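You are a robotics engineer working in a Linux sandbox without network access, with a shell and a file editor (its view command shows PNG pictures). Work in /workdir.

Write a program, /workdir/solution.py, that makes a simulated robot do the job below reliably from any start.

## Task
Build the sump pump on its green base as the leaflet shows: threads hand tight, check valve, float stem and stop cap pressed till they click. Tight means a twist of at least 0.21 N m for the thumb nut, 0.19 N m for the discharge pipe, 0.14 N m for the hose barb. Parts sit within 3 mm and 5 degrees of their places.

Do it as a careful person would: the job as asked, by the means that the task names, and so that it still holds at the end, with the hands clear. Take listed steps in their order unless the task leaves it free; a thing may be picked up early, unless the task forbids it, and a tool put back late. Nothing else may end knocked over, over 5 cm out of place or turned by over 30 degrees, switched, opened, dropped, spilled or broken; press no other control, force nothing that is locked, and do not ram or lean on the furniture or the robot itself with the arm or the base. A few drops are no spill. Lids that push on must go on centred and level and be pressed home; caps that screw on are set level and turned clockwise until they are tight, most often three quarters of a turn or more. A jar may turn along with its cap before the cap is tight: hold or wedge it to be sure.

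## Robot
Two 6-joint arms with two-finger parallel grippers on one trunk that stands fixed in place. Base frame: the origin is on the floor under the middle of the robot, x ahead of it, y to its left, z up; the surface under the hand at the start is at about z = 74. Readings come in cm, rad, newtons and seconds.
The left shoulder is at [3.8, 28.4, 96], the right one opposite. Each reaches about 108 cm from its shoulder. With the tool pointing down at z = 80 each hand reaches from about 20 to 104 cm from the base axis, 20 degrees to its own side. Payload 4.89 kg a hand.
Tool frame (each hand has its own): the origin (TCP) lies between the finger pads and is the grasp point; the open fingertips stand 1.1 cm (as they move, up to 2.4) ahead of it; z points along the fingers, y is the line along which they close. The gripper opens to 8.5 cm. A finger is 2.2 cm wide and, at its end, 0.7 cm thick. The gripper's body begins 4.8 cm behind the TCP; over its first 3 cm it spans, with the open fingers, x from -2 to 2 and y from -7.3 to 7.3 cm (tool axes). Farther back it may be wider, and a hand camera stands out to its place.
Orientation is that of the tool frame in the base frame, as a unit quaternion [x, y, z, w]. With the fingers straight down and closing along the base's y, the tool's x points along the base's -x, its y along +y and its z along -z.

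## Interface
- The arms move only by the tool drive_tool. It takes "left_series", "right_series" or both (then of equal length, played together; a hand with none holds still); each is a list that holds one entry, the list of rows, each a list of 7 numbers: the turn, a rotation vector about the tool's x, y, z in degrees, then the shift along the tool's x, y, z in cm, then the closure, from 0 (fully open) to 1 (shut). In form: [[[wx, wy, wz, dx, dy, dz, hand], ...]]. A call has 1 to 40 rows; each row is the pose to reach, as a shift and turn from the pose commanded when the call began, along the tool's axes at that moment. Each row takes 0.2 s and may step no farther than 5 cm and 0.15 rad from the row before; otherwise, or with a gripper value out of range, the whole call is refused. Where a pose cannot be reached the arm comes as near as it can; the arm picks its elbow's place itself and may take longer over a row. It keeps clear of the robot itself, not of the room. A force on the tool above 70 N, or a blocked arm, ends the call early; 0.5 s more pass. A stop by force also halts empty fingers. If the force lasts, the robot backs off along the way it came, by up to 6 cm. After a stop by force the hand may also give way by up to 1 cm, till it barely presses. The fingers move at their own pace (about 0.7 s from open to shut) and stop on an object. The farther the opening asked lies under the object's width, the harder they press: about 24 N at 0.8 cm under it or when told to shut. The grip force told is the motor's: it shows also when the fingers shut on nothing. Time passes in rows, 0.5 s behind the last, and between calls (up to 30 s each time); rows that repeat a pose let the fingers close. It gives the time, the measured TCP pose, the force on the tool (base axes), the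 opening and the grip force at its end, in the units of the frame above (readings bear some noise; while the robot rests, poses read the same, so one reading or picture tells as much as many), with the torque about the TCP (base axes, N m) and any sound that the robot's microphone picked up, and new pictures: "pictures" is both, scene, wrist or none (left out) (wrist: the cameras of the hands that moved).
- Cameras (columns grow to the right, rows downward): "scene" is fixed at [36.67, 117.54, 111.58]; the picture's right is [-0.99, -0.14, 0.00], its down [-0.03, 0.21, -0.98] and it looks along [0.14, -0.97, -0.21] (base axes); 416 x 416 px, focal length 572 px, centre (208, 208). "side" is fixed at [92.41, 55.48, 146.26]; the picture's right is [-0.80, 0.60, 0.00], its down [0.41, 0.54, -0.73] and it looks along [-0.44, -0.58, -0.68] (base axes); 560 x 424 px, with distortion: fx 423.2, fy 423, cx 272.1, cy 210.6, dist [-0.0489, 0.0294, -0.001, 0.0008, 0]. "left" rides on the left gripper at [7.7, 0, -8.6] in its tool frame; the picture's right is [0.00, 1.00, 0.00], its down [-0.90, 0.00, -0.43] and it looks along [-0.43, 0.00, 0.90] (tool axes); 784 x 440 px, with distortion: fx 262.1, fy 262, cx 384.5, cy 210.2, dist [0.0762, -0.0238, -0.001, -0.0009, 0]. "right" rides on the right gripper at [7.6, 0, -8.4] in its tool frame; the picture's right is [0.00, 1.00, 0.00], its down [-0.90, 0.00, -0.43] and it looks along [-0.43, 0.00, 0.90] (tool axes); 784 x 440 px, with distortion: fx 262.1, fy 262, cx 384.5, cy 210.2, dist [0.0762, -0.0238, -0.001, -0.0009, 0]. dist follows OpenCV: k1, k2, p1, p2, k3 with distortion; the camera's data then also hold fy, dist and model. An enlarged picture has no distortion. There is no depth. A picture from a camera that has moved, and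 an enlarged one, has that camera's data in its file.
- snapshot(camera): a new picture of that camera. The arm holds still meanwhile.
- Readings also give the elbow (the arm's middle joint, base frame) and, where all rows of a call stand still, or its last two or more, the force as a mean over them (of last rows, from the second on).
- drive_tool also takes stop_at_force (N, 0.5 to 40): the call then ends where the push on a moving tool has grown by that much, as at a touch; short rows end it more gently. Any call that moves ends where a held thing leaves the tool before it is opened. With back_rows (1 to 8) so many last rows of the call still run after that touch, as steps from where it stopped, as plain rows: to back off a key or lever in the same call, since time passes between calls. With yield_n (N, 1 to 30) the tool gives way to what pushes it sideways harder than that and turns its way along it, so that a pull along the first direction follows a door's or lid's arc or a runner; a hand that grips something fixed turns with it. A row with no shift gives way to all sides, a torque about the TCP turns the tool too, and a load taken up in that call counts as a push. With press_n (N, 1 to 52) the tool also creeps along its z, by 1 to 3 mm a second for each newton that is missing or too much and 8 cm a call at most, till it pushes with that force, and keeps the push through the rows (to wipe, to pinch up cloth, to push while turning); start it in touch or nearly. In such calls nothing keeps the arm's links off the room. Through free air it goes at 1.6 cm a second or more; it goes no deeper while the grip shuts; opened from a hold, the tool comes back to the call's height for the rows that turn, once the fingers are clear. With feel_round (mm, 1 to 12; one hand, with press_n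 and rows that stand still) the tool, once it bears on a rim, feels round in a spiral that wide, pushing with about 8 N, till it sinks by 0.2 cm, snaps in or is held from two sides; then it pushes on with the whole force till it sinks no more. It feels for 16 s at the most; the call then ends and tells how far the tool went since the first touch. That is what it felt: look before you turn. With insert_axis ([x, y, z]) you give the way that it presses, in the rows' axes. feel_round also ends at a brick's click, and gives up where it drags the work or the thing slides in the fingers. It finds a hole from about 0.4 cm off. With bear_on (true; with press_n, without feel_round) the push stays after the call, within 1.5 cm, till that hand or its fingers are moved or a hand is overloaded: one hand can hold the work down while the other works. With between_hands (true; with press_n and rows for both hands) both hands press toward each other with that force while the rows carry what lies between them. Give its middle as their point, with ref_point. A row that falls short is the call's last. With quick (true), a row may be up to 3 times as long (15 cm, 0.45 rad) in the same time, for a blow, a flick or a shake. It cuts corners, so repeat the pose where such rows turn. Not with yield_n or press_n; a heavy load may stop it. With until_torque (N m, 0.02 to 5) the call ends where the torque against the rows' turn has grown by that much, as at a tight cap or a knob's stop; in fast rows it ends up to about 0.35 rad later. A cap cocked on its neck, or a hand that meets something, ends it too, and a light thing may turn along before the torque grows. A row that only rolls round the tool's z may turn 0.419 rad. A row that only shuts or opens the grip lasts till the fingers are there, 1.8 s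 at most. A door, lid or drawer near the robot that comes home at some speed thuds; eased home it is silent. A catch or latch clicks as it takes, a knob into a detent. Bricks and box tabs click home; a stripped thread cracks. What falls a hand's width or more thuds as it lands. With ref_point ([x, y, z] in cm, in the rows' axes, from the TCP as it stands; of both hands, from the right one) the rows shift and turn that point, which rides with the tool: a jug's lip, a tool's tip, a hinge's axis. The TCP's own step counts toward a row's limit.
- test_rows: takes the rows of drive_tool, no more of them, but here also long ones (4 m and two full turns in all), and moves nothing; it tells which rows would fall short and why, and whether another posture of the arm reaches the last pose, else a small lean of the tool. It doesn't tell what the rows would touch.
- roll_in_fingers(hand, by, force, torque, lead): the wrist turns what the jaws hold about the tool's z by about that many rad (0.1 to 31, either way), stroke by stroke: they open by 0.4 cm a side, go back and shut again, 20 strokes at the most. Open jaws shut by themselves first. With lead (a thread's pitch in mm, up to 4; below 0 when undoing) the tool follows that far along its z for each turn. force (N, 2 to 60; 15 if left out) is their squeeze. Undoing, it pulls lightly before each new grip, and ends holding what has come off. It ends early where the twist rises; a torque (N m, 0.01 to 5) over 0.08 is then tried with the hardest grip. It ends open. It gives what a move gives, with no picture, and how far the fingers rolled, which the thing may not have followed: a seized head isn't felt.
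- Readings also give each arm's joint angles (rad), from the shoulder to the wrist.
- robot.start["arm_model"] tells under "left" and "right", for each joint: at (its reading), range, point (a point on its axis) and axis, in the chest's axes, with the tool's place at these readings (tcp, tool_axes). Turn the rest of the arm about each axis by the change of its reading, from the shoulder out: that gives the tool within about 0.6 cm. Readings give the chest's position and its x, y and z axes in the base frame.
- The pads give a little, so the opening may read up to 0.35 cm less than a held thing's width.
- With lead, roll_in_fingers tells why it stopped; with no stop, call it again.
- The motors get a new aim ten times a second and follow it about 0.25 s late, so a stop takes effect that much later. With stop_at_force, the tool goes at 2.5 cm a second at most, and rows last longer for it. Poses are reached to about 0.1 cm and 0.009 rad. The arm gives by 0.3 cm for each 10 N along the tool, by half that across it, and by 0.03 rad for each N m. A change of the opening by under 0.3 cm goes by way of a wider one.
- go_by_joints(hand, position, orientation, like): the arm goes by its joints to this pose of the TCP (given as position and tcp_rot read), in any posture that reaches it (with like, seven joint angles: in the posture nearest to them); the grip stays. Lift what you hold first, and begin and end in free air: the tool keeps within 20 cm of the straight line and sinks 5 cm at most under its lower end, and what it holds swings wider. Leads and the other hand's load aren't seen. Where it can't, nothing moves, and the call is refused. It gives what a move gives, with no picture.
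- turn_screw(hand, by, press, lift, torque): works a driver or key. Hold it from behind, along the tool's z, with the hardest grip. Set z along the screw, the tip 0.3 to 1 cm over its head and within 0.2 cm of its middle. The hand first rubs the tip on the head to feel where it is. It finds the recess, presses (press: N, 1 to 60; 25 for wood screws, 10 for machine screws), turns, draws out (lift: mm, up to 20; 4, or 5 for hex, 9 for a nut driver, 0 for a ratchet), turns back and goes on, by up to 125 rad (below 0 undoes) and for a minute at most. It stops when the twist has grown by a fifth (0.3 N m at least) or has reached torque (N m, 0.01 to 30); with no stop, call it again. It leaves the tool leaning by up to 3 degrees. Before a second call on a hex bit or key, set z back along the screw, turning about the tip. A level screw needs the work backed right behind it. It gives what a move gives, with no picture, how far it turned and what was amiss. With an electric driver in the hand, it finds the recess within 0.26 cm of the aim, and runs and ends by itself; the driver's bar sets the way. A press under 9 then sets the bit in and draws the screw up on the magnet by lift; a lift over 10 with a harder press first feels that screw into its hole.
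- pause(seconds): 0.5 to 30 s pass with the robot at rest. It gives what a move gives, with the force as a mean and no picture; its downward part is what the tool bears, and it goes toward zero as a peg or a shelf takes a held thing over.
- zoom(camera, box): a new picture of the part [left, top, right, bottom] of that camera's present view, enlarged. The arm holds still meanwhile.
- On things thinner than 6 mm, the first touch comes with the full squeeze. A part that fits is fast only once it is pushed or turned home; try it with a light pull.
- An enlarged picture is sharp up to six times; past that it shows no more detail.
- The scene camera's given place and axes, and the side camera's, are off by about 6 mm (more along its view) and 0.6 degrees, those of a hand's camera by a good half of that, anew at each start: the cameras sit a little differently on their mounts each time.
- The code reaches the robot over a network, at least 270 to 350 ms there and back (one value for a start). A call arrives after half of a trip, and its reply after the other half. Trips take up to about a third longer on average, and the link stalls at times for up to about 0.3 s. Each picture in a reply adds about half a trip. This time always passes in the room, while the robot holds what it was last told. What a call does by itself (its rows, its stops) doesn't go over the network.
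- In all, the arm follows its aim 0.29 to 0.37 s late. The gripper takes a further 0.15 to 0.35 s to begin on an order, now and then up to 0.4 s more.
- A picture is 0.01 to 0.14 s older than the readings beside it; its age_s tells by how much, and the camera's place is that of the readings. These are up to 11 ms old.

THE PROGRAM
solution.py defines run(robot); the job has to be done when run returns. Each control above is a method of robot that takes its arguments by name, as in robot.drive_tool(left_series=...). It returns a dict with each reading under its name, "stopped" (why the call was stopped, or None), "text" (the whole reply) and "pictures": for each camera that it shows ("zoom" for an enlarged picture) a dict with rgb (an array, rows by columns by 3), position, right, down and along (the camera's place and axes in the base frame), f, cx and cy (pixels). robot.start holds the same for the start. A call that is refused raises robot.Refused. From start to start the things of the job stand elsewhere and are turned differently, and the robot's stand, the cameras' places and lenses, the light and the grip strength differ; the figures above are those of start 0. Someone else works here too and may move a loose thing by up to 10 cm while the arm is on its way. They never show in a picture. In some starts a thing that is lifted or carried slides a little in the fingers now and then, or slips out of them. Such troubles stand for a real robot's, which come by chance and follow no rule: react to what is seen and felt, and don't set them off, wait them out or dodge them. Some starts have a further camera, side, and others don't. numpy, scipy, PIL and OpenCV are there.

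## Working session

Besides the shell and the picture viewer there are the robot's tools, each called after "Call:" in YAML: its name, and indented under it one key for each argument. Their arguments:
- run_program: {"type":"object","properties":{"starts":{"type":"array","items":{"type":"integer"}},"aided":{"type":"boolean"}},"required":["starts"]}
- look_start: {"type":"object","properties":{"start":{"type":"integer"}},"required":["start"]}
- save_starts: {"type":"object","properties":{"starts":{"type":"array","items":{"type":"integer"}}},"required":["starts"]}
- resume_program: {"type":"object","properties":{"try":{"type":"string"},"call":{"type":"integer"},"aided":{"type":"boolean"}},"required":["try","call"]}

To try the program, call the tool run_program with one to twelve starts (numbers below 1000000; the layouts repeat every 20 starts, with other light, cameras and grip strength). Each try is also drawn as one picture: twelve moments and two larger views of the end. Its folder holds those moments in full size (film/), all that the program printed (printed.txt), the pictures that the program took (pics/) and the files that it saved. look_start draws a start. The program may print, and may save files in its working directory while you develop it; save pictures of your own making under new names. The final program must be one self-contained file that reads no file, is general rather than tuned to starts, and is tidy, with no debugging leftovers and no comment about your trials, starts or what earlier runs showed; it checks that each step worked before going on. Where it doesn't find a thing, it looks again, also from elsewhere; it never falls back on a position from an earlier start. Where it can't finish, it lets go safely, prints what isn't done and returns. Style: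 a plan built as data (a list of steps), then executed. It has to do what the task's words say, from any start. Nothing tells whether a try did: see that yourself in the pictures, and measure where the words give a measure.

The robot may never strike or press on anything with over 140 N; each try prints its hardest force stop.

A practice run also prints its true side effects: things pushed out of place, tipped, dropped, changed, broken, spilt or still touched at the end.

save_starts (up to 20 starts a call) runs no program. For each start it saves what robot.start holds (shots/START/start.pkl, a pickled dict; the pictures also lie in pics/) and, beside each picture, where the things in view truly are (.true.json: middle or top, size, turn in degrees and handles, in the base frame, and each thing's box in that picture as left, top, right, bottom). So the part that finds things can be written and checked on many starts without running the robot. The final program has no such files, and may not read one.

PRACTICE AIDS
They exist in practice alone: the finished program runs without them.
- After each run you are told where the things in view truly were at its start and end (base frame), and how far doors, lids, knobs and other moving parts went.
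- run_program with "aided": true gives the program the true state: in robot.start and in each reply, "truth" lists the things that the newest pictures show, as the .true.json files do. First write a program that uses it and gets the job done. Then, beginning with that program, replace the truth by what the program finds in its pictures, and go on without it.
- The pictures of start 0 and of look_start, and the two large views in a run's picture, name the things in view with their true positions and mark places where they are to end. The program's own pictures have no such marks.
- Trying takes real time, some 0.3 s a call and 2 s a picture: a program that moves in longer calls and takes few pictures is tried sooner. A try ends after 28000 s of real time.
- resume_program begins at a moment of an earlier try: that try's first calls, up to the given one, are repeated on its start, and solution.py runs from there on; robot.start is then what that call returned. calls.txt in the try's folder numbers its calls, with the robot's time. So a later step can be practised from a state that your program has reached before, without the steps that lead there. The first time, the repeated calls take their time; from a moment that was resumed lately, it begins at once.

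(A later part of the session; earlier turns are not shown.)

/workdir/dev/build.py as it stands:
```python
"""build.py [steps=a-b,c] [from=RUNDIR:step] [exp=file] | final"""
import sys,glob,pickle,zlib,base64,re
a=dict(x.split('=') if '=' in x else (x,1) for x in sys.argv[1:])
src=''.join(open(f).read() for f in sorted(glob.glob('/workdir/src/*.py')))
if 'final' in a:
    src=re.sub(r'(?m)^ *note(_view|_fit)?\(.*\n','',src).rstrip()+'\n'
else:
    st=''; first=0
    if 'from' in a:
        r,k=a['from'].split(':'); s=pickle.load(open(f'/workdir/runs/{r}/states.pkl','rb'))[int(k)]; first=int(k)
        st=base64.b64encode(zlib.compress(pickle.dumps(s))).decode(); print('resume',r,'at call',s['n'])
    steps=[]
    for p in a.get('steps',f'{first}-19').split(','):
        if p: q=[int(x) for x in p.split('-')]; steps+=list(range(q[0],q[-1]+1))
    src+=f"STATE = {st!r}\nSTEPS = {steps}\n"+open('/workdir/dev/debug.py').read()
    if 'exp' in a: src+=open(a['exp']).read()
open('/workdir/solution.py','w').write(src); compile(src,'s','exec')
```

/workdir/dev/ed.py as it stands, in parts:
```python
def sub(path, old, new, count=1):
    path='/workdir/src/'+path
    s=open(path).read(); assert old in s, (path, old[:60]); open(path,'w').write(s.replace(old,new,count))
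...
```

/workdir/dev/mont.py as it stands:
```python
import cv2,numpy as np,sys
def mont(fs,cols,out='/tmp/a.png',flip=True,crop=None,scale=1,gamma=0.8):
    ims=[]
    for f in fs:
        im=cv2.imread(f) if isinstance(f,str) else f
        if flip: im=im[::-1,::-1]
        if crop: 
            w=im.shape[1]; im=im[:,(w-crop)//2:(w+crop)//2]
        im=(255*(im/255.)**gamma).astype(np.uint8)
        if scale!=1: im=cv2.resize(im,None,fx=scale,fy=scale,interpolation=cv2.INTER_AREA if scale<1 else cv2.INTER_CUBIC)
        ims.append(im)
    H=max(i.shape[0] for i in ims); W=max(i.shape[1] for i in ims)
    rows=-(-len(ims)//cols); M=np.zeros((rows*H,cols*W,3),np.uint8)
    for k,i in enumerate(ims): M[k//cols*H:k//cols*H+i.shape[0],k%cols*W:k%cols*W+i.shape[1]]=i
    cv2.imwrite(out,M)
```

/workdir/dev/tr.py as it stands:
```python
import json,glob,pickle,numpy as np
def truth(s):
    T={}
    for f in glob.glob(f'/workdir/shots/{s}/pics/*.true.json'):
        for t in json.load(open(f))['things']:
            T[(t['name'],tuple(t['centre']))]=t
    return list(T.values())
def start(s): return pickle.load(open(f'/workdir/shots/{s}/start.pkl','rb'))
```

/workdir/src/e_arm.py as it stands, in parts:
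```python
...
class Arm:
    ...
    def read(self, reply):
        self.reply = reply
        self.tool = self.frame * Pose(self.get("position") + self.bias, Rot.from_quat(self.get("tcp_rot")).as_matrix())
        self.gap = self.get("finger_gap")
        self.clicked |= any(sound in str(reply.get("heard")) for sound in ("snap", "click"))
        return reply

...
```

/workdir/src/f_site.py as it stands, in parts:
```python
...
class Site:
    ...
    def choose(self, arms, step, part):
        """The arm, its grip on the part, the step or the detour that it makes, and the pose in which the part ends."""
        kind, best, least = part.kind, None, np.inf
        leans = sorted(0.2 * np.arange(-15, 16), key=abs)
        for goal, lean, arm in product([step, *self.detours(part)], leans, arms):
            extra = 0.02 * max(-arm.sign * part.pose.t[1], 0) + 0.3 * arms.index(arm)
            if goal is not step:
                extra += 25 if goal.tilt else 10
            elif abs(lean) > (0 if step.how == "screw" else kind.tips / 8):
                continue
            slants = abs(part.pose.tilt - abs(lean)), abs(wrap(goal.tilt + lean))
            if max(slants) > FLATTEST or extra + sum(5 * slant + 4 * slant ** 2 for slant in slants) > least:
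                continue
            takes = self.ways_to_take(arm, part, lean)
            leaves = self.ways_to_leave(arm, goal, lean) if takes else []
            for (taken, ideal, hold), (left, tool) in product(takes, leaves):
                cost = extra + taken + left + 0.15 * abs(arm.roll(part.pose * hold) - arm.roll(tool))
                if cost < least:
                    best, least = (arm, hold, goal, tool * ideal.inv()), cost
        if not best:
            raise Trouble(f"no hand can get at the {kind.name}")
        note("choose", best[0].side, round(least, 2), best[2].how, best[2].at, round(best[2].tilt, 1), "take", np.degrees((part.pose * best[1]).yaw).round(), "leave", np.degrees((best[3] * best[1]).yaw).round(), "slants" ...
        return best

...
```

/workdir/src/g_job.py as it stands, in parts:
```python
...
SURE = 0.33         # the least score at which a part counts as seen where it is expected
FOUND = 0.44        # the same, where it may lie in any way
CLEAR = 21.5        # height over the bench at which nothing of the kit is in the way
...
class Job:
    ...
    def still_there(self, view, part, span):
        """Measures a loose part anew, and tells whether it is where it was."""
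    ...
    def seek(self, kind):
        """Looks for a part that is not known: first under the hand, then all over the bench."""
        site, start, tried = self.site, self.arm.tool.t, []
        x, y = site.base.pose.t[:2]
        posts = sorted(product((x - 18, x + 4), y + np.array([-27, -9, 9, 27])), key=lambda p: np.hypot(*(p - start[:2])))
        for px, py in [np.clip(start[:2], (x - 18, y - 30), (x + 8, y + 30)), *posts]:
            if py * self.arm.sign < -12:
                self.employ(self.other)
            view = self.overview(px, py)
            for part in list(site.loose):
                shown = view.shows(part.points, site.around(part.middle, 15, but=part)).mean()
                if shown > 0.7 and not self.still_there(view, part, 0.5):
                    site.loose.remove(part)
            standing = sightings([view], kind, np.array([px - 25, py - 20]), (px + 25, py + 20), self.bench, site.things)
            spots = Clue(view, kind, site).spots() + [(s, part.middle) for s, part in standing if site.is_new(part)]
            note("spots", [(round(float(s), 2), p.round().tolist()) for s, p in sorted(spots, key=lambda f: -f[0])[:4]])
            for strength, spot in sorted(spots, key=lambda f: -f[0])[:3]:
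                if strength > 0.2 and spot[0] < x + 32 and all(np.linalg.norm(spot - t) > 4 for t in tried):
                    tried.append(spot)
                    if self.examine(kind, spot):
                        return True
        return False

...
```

```bash
cd /workdir; sed -n 291,540p src/g_job.py; cat dev/debug.py; cat dev/ed.py; cat /tmp/exp2.py
```

```text
        tool = pose * arm.load.pose.inv()
        arm.go(tool.shifted(UP * (arm.aim.t[2] - tool.t[2])))
        arm.move(tool.shifted(-0.3 * UP), step=0.5, stop_at_force=4)
        self.let_go(kind)
        if pose.tilt < 0.1:
            self.site.loose.append(Thing(kind, pose))

    def inspect(self, step, seat):
        """Looks whether the part sits in its place; in doubt, from three sides."""
        def in_place():
            off = pose.t - seat.t
            note("inspect", match(views, kind, pose, blockers), off, np.degrees(pose.tilt))
            return match(views, kind, pose, blockers) > 0.5 and np.hypot(*off[:2]) < 0.35 and abs(off[2]) < 0.38

        kind, blockers = step.kind, self.site.around(seat.t, 8)
        views = [self.close_look(Thing(kind, seat))]
        self.arm.aim = self.arm.tool
        pose = slide(views, kind, blockers, Freedom(seat, (0, 0, 1.5, 0, 0, 0)))
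        pose = refine(views, kind, blockers, Freedom(pose, (0.05, 0.05, 0.3, 0.01, 0.01, 0)))
        note_fit(views[0], kind, pose, blockers)
        if not in_place():
            views = list(self.looks_round(Thing(kind, seat).middle, 14, 2 * kind.radius + 0.6 * kind.height + 4))
            pose = locate_freely(views, kind, seat, blockers)
            if not in_place() or pose.tilt > 0.08:
                raise Trouble(f"the {kind.name} does not sit in its place")
        self.site.built.append(Thing(kind, seat))

    # -- Making it fast -----------------------------------------------------------------------

    def press(self, step, seat):
        """Presses the part till it clicks: in the grip, and failing that from above with the shut fingertips."""
        arm, kind = self.arm, step.kind
        if not arm.clicked:
            arm.bear_down(20, 8)
            note("pressed", arm.carried.pose.t - seat.t)
        self.let_go(kind)
        for force in (28, 45):
            if not arm.clicked:
                top = pointing_down(seat(UP * (kind.height + tip_lead(0))), arm.aim.yaw)
                arm.set_gap(0)
                arm.settle(top.shifted(UP * 1.8))
                arm.move(top, step=0.25, stop_at_force=6)
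                arm.bear_down(force, 8)
                note("pushed", arm.tool.t - top.t)
                arm.opening = kind.width + LOOSE
                arm.go(arm.aim.shifted(UP * 3.5), step=1)

    def regrip(self, kind, roll, centre):
        """Lets go of a part that sits fast, and grips it anew with the last joint at that turn."""
        arm = self.arm
        arm.set_gap(kind.width + LOOSE)
        arm.spin(roll - arm.roll(arm.aim), centre - arm.aim.t, then=kind.width - SQUEEZE)
        if arm.get("finger_force") < 15:
            arm.set_gap(arm.opening)
        if not -0.45 < arm.gap - kind.width < 0.3:
            raise Trouble(f"the fingers lost the {kind.name}")

    def wind(self, step, centre, height, angle):
        """Turns the part by strokes of the wrist, that far at most. Returns whether it became tight.

        Once the thread bears, the strokes are short and slow, and the twist is read after each.
        """
        arm, twists = self.arm, []
        low, high = self.site.sweep(arm, step, arm.roll(arm.aim))
        roll = low
        while angle > 0.3:
            if roll - low < 0.4:
                self.regrip(step.kind, high, centre + height * UP)
                roll = high
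            stroke = np.clip(1.6 * step.torque - twists[-1], 0.12, 0.35) if twists else min(roll - low, angle)
            sink = step.pitch * stroke / (2 * np.pi)
            if twists:
                stopped = arm.spin(-stroke, -sink * UP, 0.1)
            else:
                stopped = arm.spin(-stroke, -(sink + 0.05) * UP, until_torque=0.11)
            twists.append(arm.get("moment")[2])
            note("stroke", roll - arm.roll(arm.aim), "twist", twists[-1], "height", height)
            if any(np.mean(twists[-n:]) > step.torque + 0.055 / np.sqrt(n) for n in range(1, len(twists) + 1)):
                return True
            if not stopped and max(twists[-3:]) < 0.08 and len(twists) != 2:
                twists = []
            done, roll = roll - arm.roll(arm.aim), arm.roll(arm.aim)
            angle -= max(done, 0.3)
            height = max(height - sink * done / stroke, 0)
            centre = centre + 0.006 * np.array(arm.get("contact_force")) * (1, 1, 0)
        return False

    def screw(self, step, seat):
        """Starts the thread with a quarter turn in the grip that brought the part, then winds it down."""
        arm = self.arm
        foot, arm.load = arm.carried.pose.t, None
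        arm.move(arm.aim.turned(-np.pi / 2 * UP, foot).shifted(-0.12 * UP), until_torque=step.torque)
        angle = 2 * np.pi * (step.turns - 0.25 if step.turns else step.catch / step.pitch + 3)
        tight = self.wind(step, (seat * grip(step.kind)).t, step.catch - 0.25 * step.pitch, angle)
        note("tight", tight)
        self.let_go(step.kind)
        if not (tight or step.turns):
            raise Trouble(f"the {step.kind.name} does not get tight")

    def reach_for(self, step, roll):
        """Brings the open fingers round a part that sits in its place."""
        kind, tool = step.kind, self.site.holding(self.arm, step, roll)
        self.arm.opening = kind.width + SPREAD
        self.travel(tool)
        self.arm.go(tool.shifted(UP * (kind.height - kind.tips + 1)), step=2)
        self.descend(tool)

    def steady(self, kind):
        """Has the right hand hold a built part from the side, where there is room, and leaves the left one at work."""
        self.employ(self.arms[1])
        arm, part = self.arm, next(t for t in self.site.built if t.kind is kind)
        tool = self.site.side_grip(arm, part)
        if tool:
            back = tool.nudged([0, 0, -5, 0, 0, 0])
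            arm.opening = kind.width + SPREAD
            self.travel(back)
            arm.go(back.shifted(UP * 6), step=2)
            if arm.move(back, tool, step=0.5, stop_at_force=6):
                self.site.failed.append(tool)
                raise Trouble(f"the fingers met something on their way to the {kind.name}")
            arm.settle(tool)
            arm.set_gap(kind.width - SQUEEZE)
            self.holder = Thing(hand(arm.gap, camera=True), arm.tool)
            self.site.fixtures.append(self.holder)
            self.arm = self.other

    def unhand(self):
        """Takes the right hand off the part that it held."""
        if self.holder:
            self.site.fixtures.remove(self.holder)
            self.holder = None
            self.park()
            self.arm = self.arms[1]
            self.arm.set_gap(self.arm.gap + SPREAD)
            self.arm.go(self.arm.aim.nudged([0, 0, -5, 0, 0, 0]), step=1)

    def tighten(self, step):
        if step.onto:
            self.steady(step.onto)
        self.reach_for(step, self.site.sweep(self.arm, step, 0)[1])
        tight = self.wind(step, self.site.holding(self.arm, step, 0).t, 0.05, 6 * np.pi)
        note("tight", tight)
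        self.let_go(step.kind)
        self.unhand()
        return tight

    def face(self, step):
        """Turns the motor in its place till its label faces the way that the leaflet shows."""
        arm, motor = self.arm, Thing(step.kind, self.site.place_of(step))
        views = [self.look_from(motor.pose(4 * UP), 0, 0.35, 14, 13)]
        more = self.looks_round(motor.pose(4 * UP), 14, 13)
        while (bearing := label_bearing(views, motor, [self.site.base])) is None:
            views.append(next(more, None))
            if views[-1] is None:
                raise Trouble("the label of the motor is not to be seen")
        if abs(bearing) < np.radians(2.5):
            return True
        self.reach_for(step, bearing / 2)
        arm.set_gap(step.kind.width - SQUEEZE)
        arm.spin(-bearing, 0 * UP, 0.25, until_torque=0.2)
        self.let_go(step.kind)
        return False

    # -- Steps --------------------------------------------------------------------------------

    def fit(self, step):
        """Brings a part into its place and makes it fast. Returns False if it only got as far as a detour."""
        site, place = self.site, self.site.place_of(step).t
        parts = [part for part in site.loose if part.kind is step.kind]
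        if not parts:
            raise Lost(f"the {step.kind.name} is not to be seen")
        part = min(parts, key=lambda p: np.linalg.norm(p.pose.t - place) + 50 * p.pose.tilt)
        off = part.pose.t - place
        entered = np.linalg.norm(off[:2]) < 0.4 and off[2] < step.entry - step.at[2] - 0.3 and part.pose.tilt < 0.1
        if entered and step.how == "set" and off[2] < 0.25:
            site.loose.remove(part)
            site.built.append(part)
            return True
        arm, hold, goal, seat = site.choose([self.arm, self.other], step, part)
        self.employ(arm)
        if entered:
            part.pose = Pose(part.pose.t, seat.R)
        self.take(part, hold)
        if goal is not step:
            self.put_down(seat)
            return False
        seat = seat if entered else self.bring(step, seat)
        self.lower(step, seat)
        if step.how == "screw":
            self.screw(step, seat)
        elif step.how == "click":
            self.press(step, seat)
        else:
            self.let_go(step.kind)
        self.inspect(step, seat)
        return True

    def come_clear(self):
        """Puts back what the hand still carries, and takes the hands off the work."""
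        arm = self.arm
        if arm.load:
            self.put_down(self.origin)
        else:
            arm.set_gap(min(arm.gap + LOOSE, OPEN))
            arm.go(self.lifted(arm.aim), step=2)
        self.unhand()

    def perform(self, step):
        """Tries a step till it is done. Returns whether it is."""
        action, troubled, tries = {"face": self.face, "tighten": self.tighten}.get(step.how, self.fit), False, 0
        while tries < TRIES:
            try:
                if troubled:
                    self.come_clear()
                self.find_strays()
                troubled, tries = False, tries + 1
                if action(step):
                    return True
            except Trouble as trouble:
                print(f"Trouble with the {step.kind.name}: {trouble}")
                troubled, tries = True, tries + troubled + 4 * isinstance(trouble, Lost)
        return False

    def withdraw(self):
        """Leaves the work with both hands empty and clear."""
        try:
            if self.site and (self.arm.load or self.arm.get("finger_force") > 5 or self.other.get("finger_force") > 5):
                self.come_clear()
            self.employ(self.other)
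            self.park()
        except Trouble as trouble:
            print(f"The hands could not be parked: {trouble}")


def run(robot):
    job, left = Job(robot), list(PLAN)
    try:
        job.survey()
        for step in PLAN:
            if job.perform(step):
                left.remove(step)
            elif step.entry:
                break
    except (Trouble, robot.Refused) as trouble:
        print(f"Stopped: {trouble}")
    job.withdraw()
    print("Not done: " + ", ".join(f"{step.how} the {step.kind.name}" for step in left) if left else "The pump is built.")
import pickle, time, base64, zlib, traceback, sys
np.set_printoptions(precision=2, suppress=True, linewidth=200)
DBG = dict(n=0, views=[], fits=[], t0=time.time(), step=-1)
def note(*a):
    print("   ", *[tuple(round(float(v), 2) for v in x) if isinstance(x, tuple) else round(x, 2) if isinstance(x, float) else x for x in a])
def note_view(arm, view):
    view.id = len(DBG['views'])
    DBG['views'].append(dict(side=arm.side, call=DBG['n'], step=DBG['step'], told=(view.told.t, view.told.R), mount=arm.mount.copy(), K=view.K, gap=arm.gap, wood=view.wood, truth=DBG.get('truth'),
                             eye=(arm.eye.t, arm.eye.R), png=cv2.imencode('.jpg', view.rgb, [cv2.IMWRITE_JPEG_QUALITY, 93, cv2.IMWRITE_JPEG_SAMPLING_FACTOR, cv2.IMWRITE_JPEG_SAMPLING_FACTOR_444])[1].tobytes(), load=arm.load and (arm.load.kind.name, arm.load.pose.t, arm.load.pose.R)))
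def note_fit(view, kind, pose, blockers=()):
    DBG['fits'].append((view.id, kind.name, (pose.t.copy(), pose.R.copy()), [(b.kind.name, b.pose.t.copy(), b.pose.R.copy()) for b in blockers]))
class Spy:
    def __init__(self, robot):
        self._r, self.start, self.Refused = robot, robot.start, robot.Refused
    def __getattr__(self, name):
        f = getattr(self._r, name)
        def call(**k):
            t = time.time(); r = f(**k); DBG['n'] += 1; DBG['truth'] = r.get('truth')
            side = 'left' if 'left_series' in k or k.get('hand') == 'left' else 'right'
            o = {a: round(b, 3) if isinstance(b, float) else b for a, b in k.items() if 'series' not in a and a not in ('box',)}
            rows = len(k[side + '_series'][0]) if side + '_series' in k else ''
            if name == 'zoom':
                print(f"[{DBG['n']}] zoom v{len(DBG['views'])} ({time.time() - t:.1f}s)")
            else:
                lines = [l for l in r['text'].split('\n') if l.strip() and not l.startswith(('left', 'right', 'chest', 'time_s', 'stopped'))]
                print(f"[{DBG['n']}] t={r.get('time_s')} {name[:5]} {side[0]} {rows} {o or ''} p={r.get(side + '_position')} F={r.get(side + '_mean force') or r.get(side + '_contact_force')} M={r.get(side + '_moment')} gap={r.get(side + '_finger_gap')}/{r.get(side + '_finger_force')} {'STOP ' + str(r['stopped']).replace('the force on the tool changed by as much as was asked', 'force').replace('the commanded pose now lies on the row', 'ROW').replace('s line, as far along as the tool got', '') if r['stopped'] else ''} {lines or ''} ({time.time() - t:.1f}s)")
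            return r
        return call
def kind_named(name):
    return next(k for k in [BASE, BLOCK, LEAFLET] + [s.kind for s in PLAN] if k.name == name)
def freeze(job):
    P = lambda p: (p.t, p.R); T = lambda t: t and (t.kind.name, P(t.pose))
    arms = [{**{k: v for k, v in a.__dict__.items() if k in ('side', 'sign', 'shoulder', 'inset', 'links', 'wrist', 'opening', 'clicked', 'mount', 'wood', 'gap', 'bias')},
             'lens': {k: (v.shape if k == 'rgb' else v) for k, v in a.lens.items()}, 'frame': P(a.frame), 'eye': P(a.eye), 'tool': P(a.tool), 'aim': P(a.aim), 'load': T(a.load)} for a in job.arms]
    return dict(n=DBG['n'], arms=arms, arm=job.arms.index(job.arm), bench=job.bench, base=T(job.site.base), loose=[T(t) for t in job.site.loose], built=[T(t) for t in job.site.built], edge=job.site.edge, fixtures=[T(t) for t in job.site.fixtures if t.kind.name != 'hand'])
def thaw(robot, st):
    T = lambda t: t and Thing(kind_named(t[0]), Pose(*t[1]))
    job = Job.__new__(Job); job.arms = []
    for d in st['arms']:
        a = Arm.__new__(Arm); a.__dict__.update(d); a.robot = robot
        a.lens = {**d['lens'], 'rgb': np.zeros(d['lens']['rgb'], np.uint8)}
        a.frame, a.eye, a.tool, a.load = Pose(*d['frame']), Pose(*d['eye']), Pose(*d['tool']), T(d['load'])
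        a.aim = Pose(*d.get('aim', d['tool'])); a.clicked = False
        if robot and robot.start.get(a.side + '_position'): a.read(robot.start)
        job.arms.append(a)
    job.site = site = Site(T(st['base'])); job.bench, site.loose, site.built = st['bench'], [T(t) for t in st['loose']], [T(t) for t in st['built']]
    site.fixtures = [T(t) for t in st.get('fixtures', [])]; job.origin = job.holder = None; site.edge = st.get('edge', site.base.pose.t[0] - 27.5)
    job.arm = job.arms[st.get('arm', 0)]
    DBG['n'] = st['n']
    return job
def before(job, robot):
    pass
def after(job, robot):
    if len(STEPS) and STEPS[-1] == len(PLAN) - 1: job.withdraw()
def run(robot):
    robot = Spy(robot); states = {}; job = None
    try:
        if STATE:
            job = thaw(robot, pickle.loads(zlib.decompress(base64.b64decode(STATE))))
        else:
            job = Job(robot); job.survey()
        before(job, robot)
        for k in STEPS:
            states[k] = freeze(job); DBG['step'] = k
            print(f"== step {k} {PLAN[k].kind.name} after call {DBG['n']}, real {time.time() - DBG['t0']:.0f}")
            if not job.perform(PLAN[k]) and PLAN[k].entry: raise Trouble('step failed')
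        states[99] = freeze(job)
        print(f"== end after call {DBG['n']}, real {time.time() - DBG['t0']:.0f}")
        after(job, robot)
    except Exception:
        print('FAILED', traceback.format_exc()[-600:])
        try:
            states[98] = freeze(job)
            job.arm.picture(job.arm.tool((0, 0, 25)), 99)
            cv2.imwrite('fail_scene.jpg', robot.zoom(camera='scene', box=[60, 80, 360, 380])['pictures']['zoom']['rgb'][..., ::-1])
        except Exception:
            print(traceback.format_exc()[-300:])
    pickle.dump(states, open('states.pkl', 'wb'))
    pickle.dump(dict(states=states, views=DBG['views'], fits=DBG['fits'], extra=DBG.get('extra')), open('dbg.pkl', 'wb'))
def sub(path, old, new, count=1):
    path='/workdir/src/'+path
    s=open(path).read(); assert old in s, (path, old[:60]); open(path,'w').write(s.replace(old,new,count))
def between(path, a, b, new):
    path='/workdir/src/'+path
    s=open(path).read(); i=s.index(a); j=s.index(b,i+1) if b else len(s); open(path,'w').write(s[:i]+new+s[j:])
def before(job, robot):
    site = job.site
    site.loose = [p for p in site.loose if p.pose.tilt < 0.1]
    real = job.fit
    def fit(step):
        parts = [p for p in site.loose if p.kind is step.kind]
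        bad = [p for p in parts if p.pose.tilt > 0.1]
        if not bad: return True
        keep = [p for p in parts if p is not bad[0]]
        site.loose = [p for p in site.loose if p not in keep]; site.fixtures += keep
        try: return real(step)
        finally: site.loose += keep; site.fixtures = [f for f in site.fixtures if f not in keep]
    job.fit = fit
```

```bash
cd /workdir; cat > /tmp/e.py <<'EOF'
exec(open('dev/ed.py').read())
sub('g_job.py','FOUND = 0.44 ','FOUND = 0.5  ')
sub('g_job.py','''                if shown > 0.7 and not self.still_there(view, part, 0.5):''','''                if shown > 0.7 and part.pose.tilt < 0.1 and not self.still_there(view, part, 0.5):''')
sub('g_job.py','''                if strength > 0.2 and spot[0] < x + 32 and all(np.linalg.norm(spot - t) > 4 for t in tried):''','''                before_leaflet = spot[0] - x < (32 if spot[2] < self.bench + 2.5 else 13)
                if strength > 0.2 and before_leaflet and all(np.linalg.norm(spot - t) > 4 for t in tried):''')
sub('f_site.py','''            extra = 0.02 * max(-arm.sign * part.pose.t[1], 0) + 0.3 * arms.index(arm)
            if goal is not step:
                extra += 25 if goal.tilt else 10
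''','''            across = max(-arm.sign * part.pose.t[1], 0)
            extra = 0.02 * across + 0.5 * max(across - 12, 0) + 0.3 * arms.index(arm)
            if goal is not step:
                extra += 10 if not goal.tilt else 25 if part.pose.tilt > 2.2 else 70
''')
EOF
python3 /tmp/e.py; cat dev/t_choose.py; cat dev/common.py; cat dev/log.py
```

```text
exec(open('/workdir/dev/common.py').read())
S=pickle.load(open('/workdir/dev/sites.pkl','rb'))
T = lambda t: Thing(kind_named(t[0]), Pose(*t[1]))
class R: pass
def site_of(s):
    b,l,f=S[s]; site=Site(T(b)); site.loose=[T(t) for t in l]; site.fixtures=[T(t) for t in f]
    r=R(); r.start=start(s); return site,[Arm(r,'left'),Arm(r,'right')]
if __name__=='__main__' and len(sys.argv)>1:
  for s in map(int,[a for a in sys.argv[1:] if a!='v']):
    site,arms=site_of(s); t0=time.time(); out=[]
    note=lambda *a: out.append(a)
    for st in PLAN:
        if st.how=='tighten' and st.onto:
            part=next(t for t in site.built if t.kind is VALVE); tool=site.side_grip(arms[1],part)
            if tool:
                site.fixtures.append(Thing(hand(4.5,True),tool)); sw=site.sweep(arms[0],st,0); site.fixtures.pop()
                print(s,'side',np.round(out[-2][1],1),out[-2][2],round(out[-2][3],2),'sweep',sw,out[-1][2].max().round(2),'slack',arms[0].slack(site.holding(arms[0],st,0)).round(1))
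            else: print(s,'NO SIDE GRIP')
        if not st.entry: continue
        for _ in range(3):
            ps=[p for p in site.loose if p.kind is st.kind]
            if not ps: break
            p=min(ps,key=lambda p:np.linalg.norm(p.pose.t-site.place_of(st).t))
            try: arm,hold,goal,seat=site.choose(arms,st,p)
            except Trouble as e: print(s,e); site.loose.remove(p); break
            if out[-1][2]>4 or 'v' in sys.argv: print(s,f'{st.kind.name:15s}',*[round(x,2) if isinstance(x,float) else x for x in out[-1][1:]])
            if arm is not arms[0] and 0: pass
            if goal is st:
                site.loose.remove(p)
                if 'v' in sys.argv:
                    arm.aim=arm.tool=p.pose*hold; arm.gap=st.kind.width; arm.load=Thing(st.kind,hold.inv())
                    road=site.road(arm,seat.shifted(UP*(st.entry-st.at[2]+1.5))*hold); print('     ',np.array([(q*hold.inv()).t[2]-74 for q in road]).round().astype(int)); arm.load=None
                break
            p.pose=seat
        site.built.append(Thing(st.kind,seat if st.kind is YOKE else site.place_of(st)))
    print(s,'time',round(time.time()-t0))
import pickle,glob,sys,time
sys.path.insert(0,'/workdir/dev')
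from tr import truth,start
from mont import mont
exec(''.join(open(f).read() for f in sorted(glob.glob('/workdir/src/*.py'))))
exec(open('/workdir/dev/debug.py').read())
KINDS=[s.kind for s in PLAN]
def toview(d,mount=None,gap=8.5,frame=Pose()):
    t,R=d['told']; K=d['K']
    rgb=d['rgb'] if 'rgb' in d else cv2.imdecode(np.frombuffer(d['png'],np.uint8),1)
    v=View(dict(right=R[:,0],down=R[:,1],along=R[:,2],position=t,f=K[0,0],fy=K[1,1],cx=K[0,2],cy=K[1,2],rgb=rgb),frame,d.get('mount',np.zeros(6)) if mount is None else mount)
    v.blockers=[Thing(hand(d.get('gap',gap)),v.told*Pose(*d['eye']).inv())]
    v.side=d['side']; v.id=0; v.wood=d.get('wood',v.wood)
    return v
def draw(view,kind,pose,blockers=(),im=None,col=(255,0,255)):
    im=np.ascontiguousarray(view.rgb[...,::-1]) if im is None else im
    t=Trace(view,kind,pose,blockers,0.1)
    for u in t.uv: cv2.circle(im,tuple(np.rint(u*8).astype(int)),6,col,-1,cv2.LINE_AA,3)
    return im
def dbg(run): return pickle.load(open(glob.glob(f'/workdir/runs/{run}*/dbg.pkl')[0],'rb'))
"""log.py run from_step to_step [v]: compact log"""
import sys,re,glob
L=open(glob.glob(f'/workdir/runs/{sys.argv[1]}*/printed.txt')[0]).read().split('\n')
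a,b=int(sys.argv[2]),int(sys.argv[3]); v=len(sys.argv)>4; k=-1
for l in L:
    m=re.match(r'== step (\d+)',l)
    if m: k=int(m[1])
    if not a<=k<=b or l.startswith('    err') and not (v and sys.argv[4]=='e'): continue
    if l.startswith('['):
        if not v and ('zoom' in l or not re.search(r"STOP|roll|press|heard|torque",l)): continue
        l=re.sub(r"; the commanded pose is now the measured one|stopped in |\((left|right) hand\)|'|, ?(?=-?\d)",lambda m:' ' if m[0].startswith(',') else '',l)
        l=l.replace('it sank and bears again, or is held from two sides','SANK').replace('the right tool went since the first touch','went').replace('the left tool went since the first touch','went')
    print(re.sub(r' +',' ',l)[:330])
```

```bash
cd /workdir; python3 dev/build.py; python3 - <<'EOF'
exec(open('/workdir/dev/common.py').read())
print('ok')
EOF
python3 -m pyflakes solution.py 2>/dev/null | head
```

```text
ok
```

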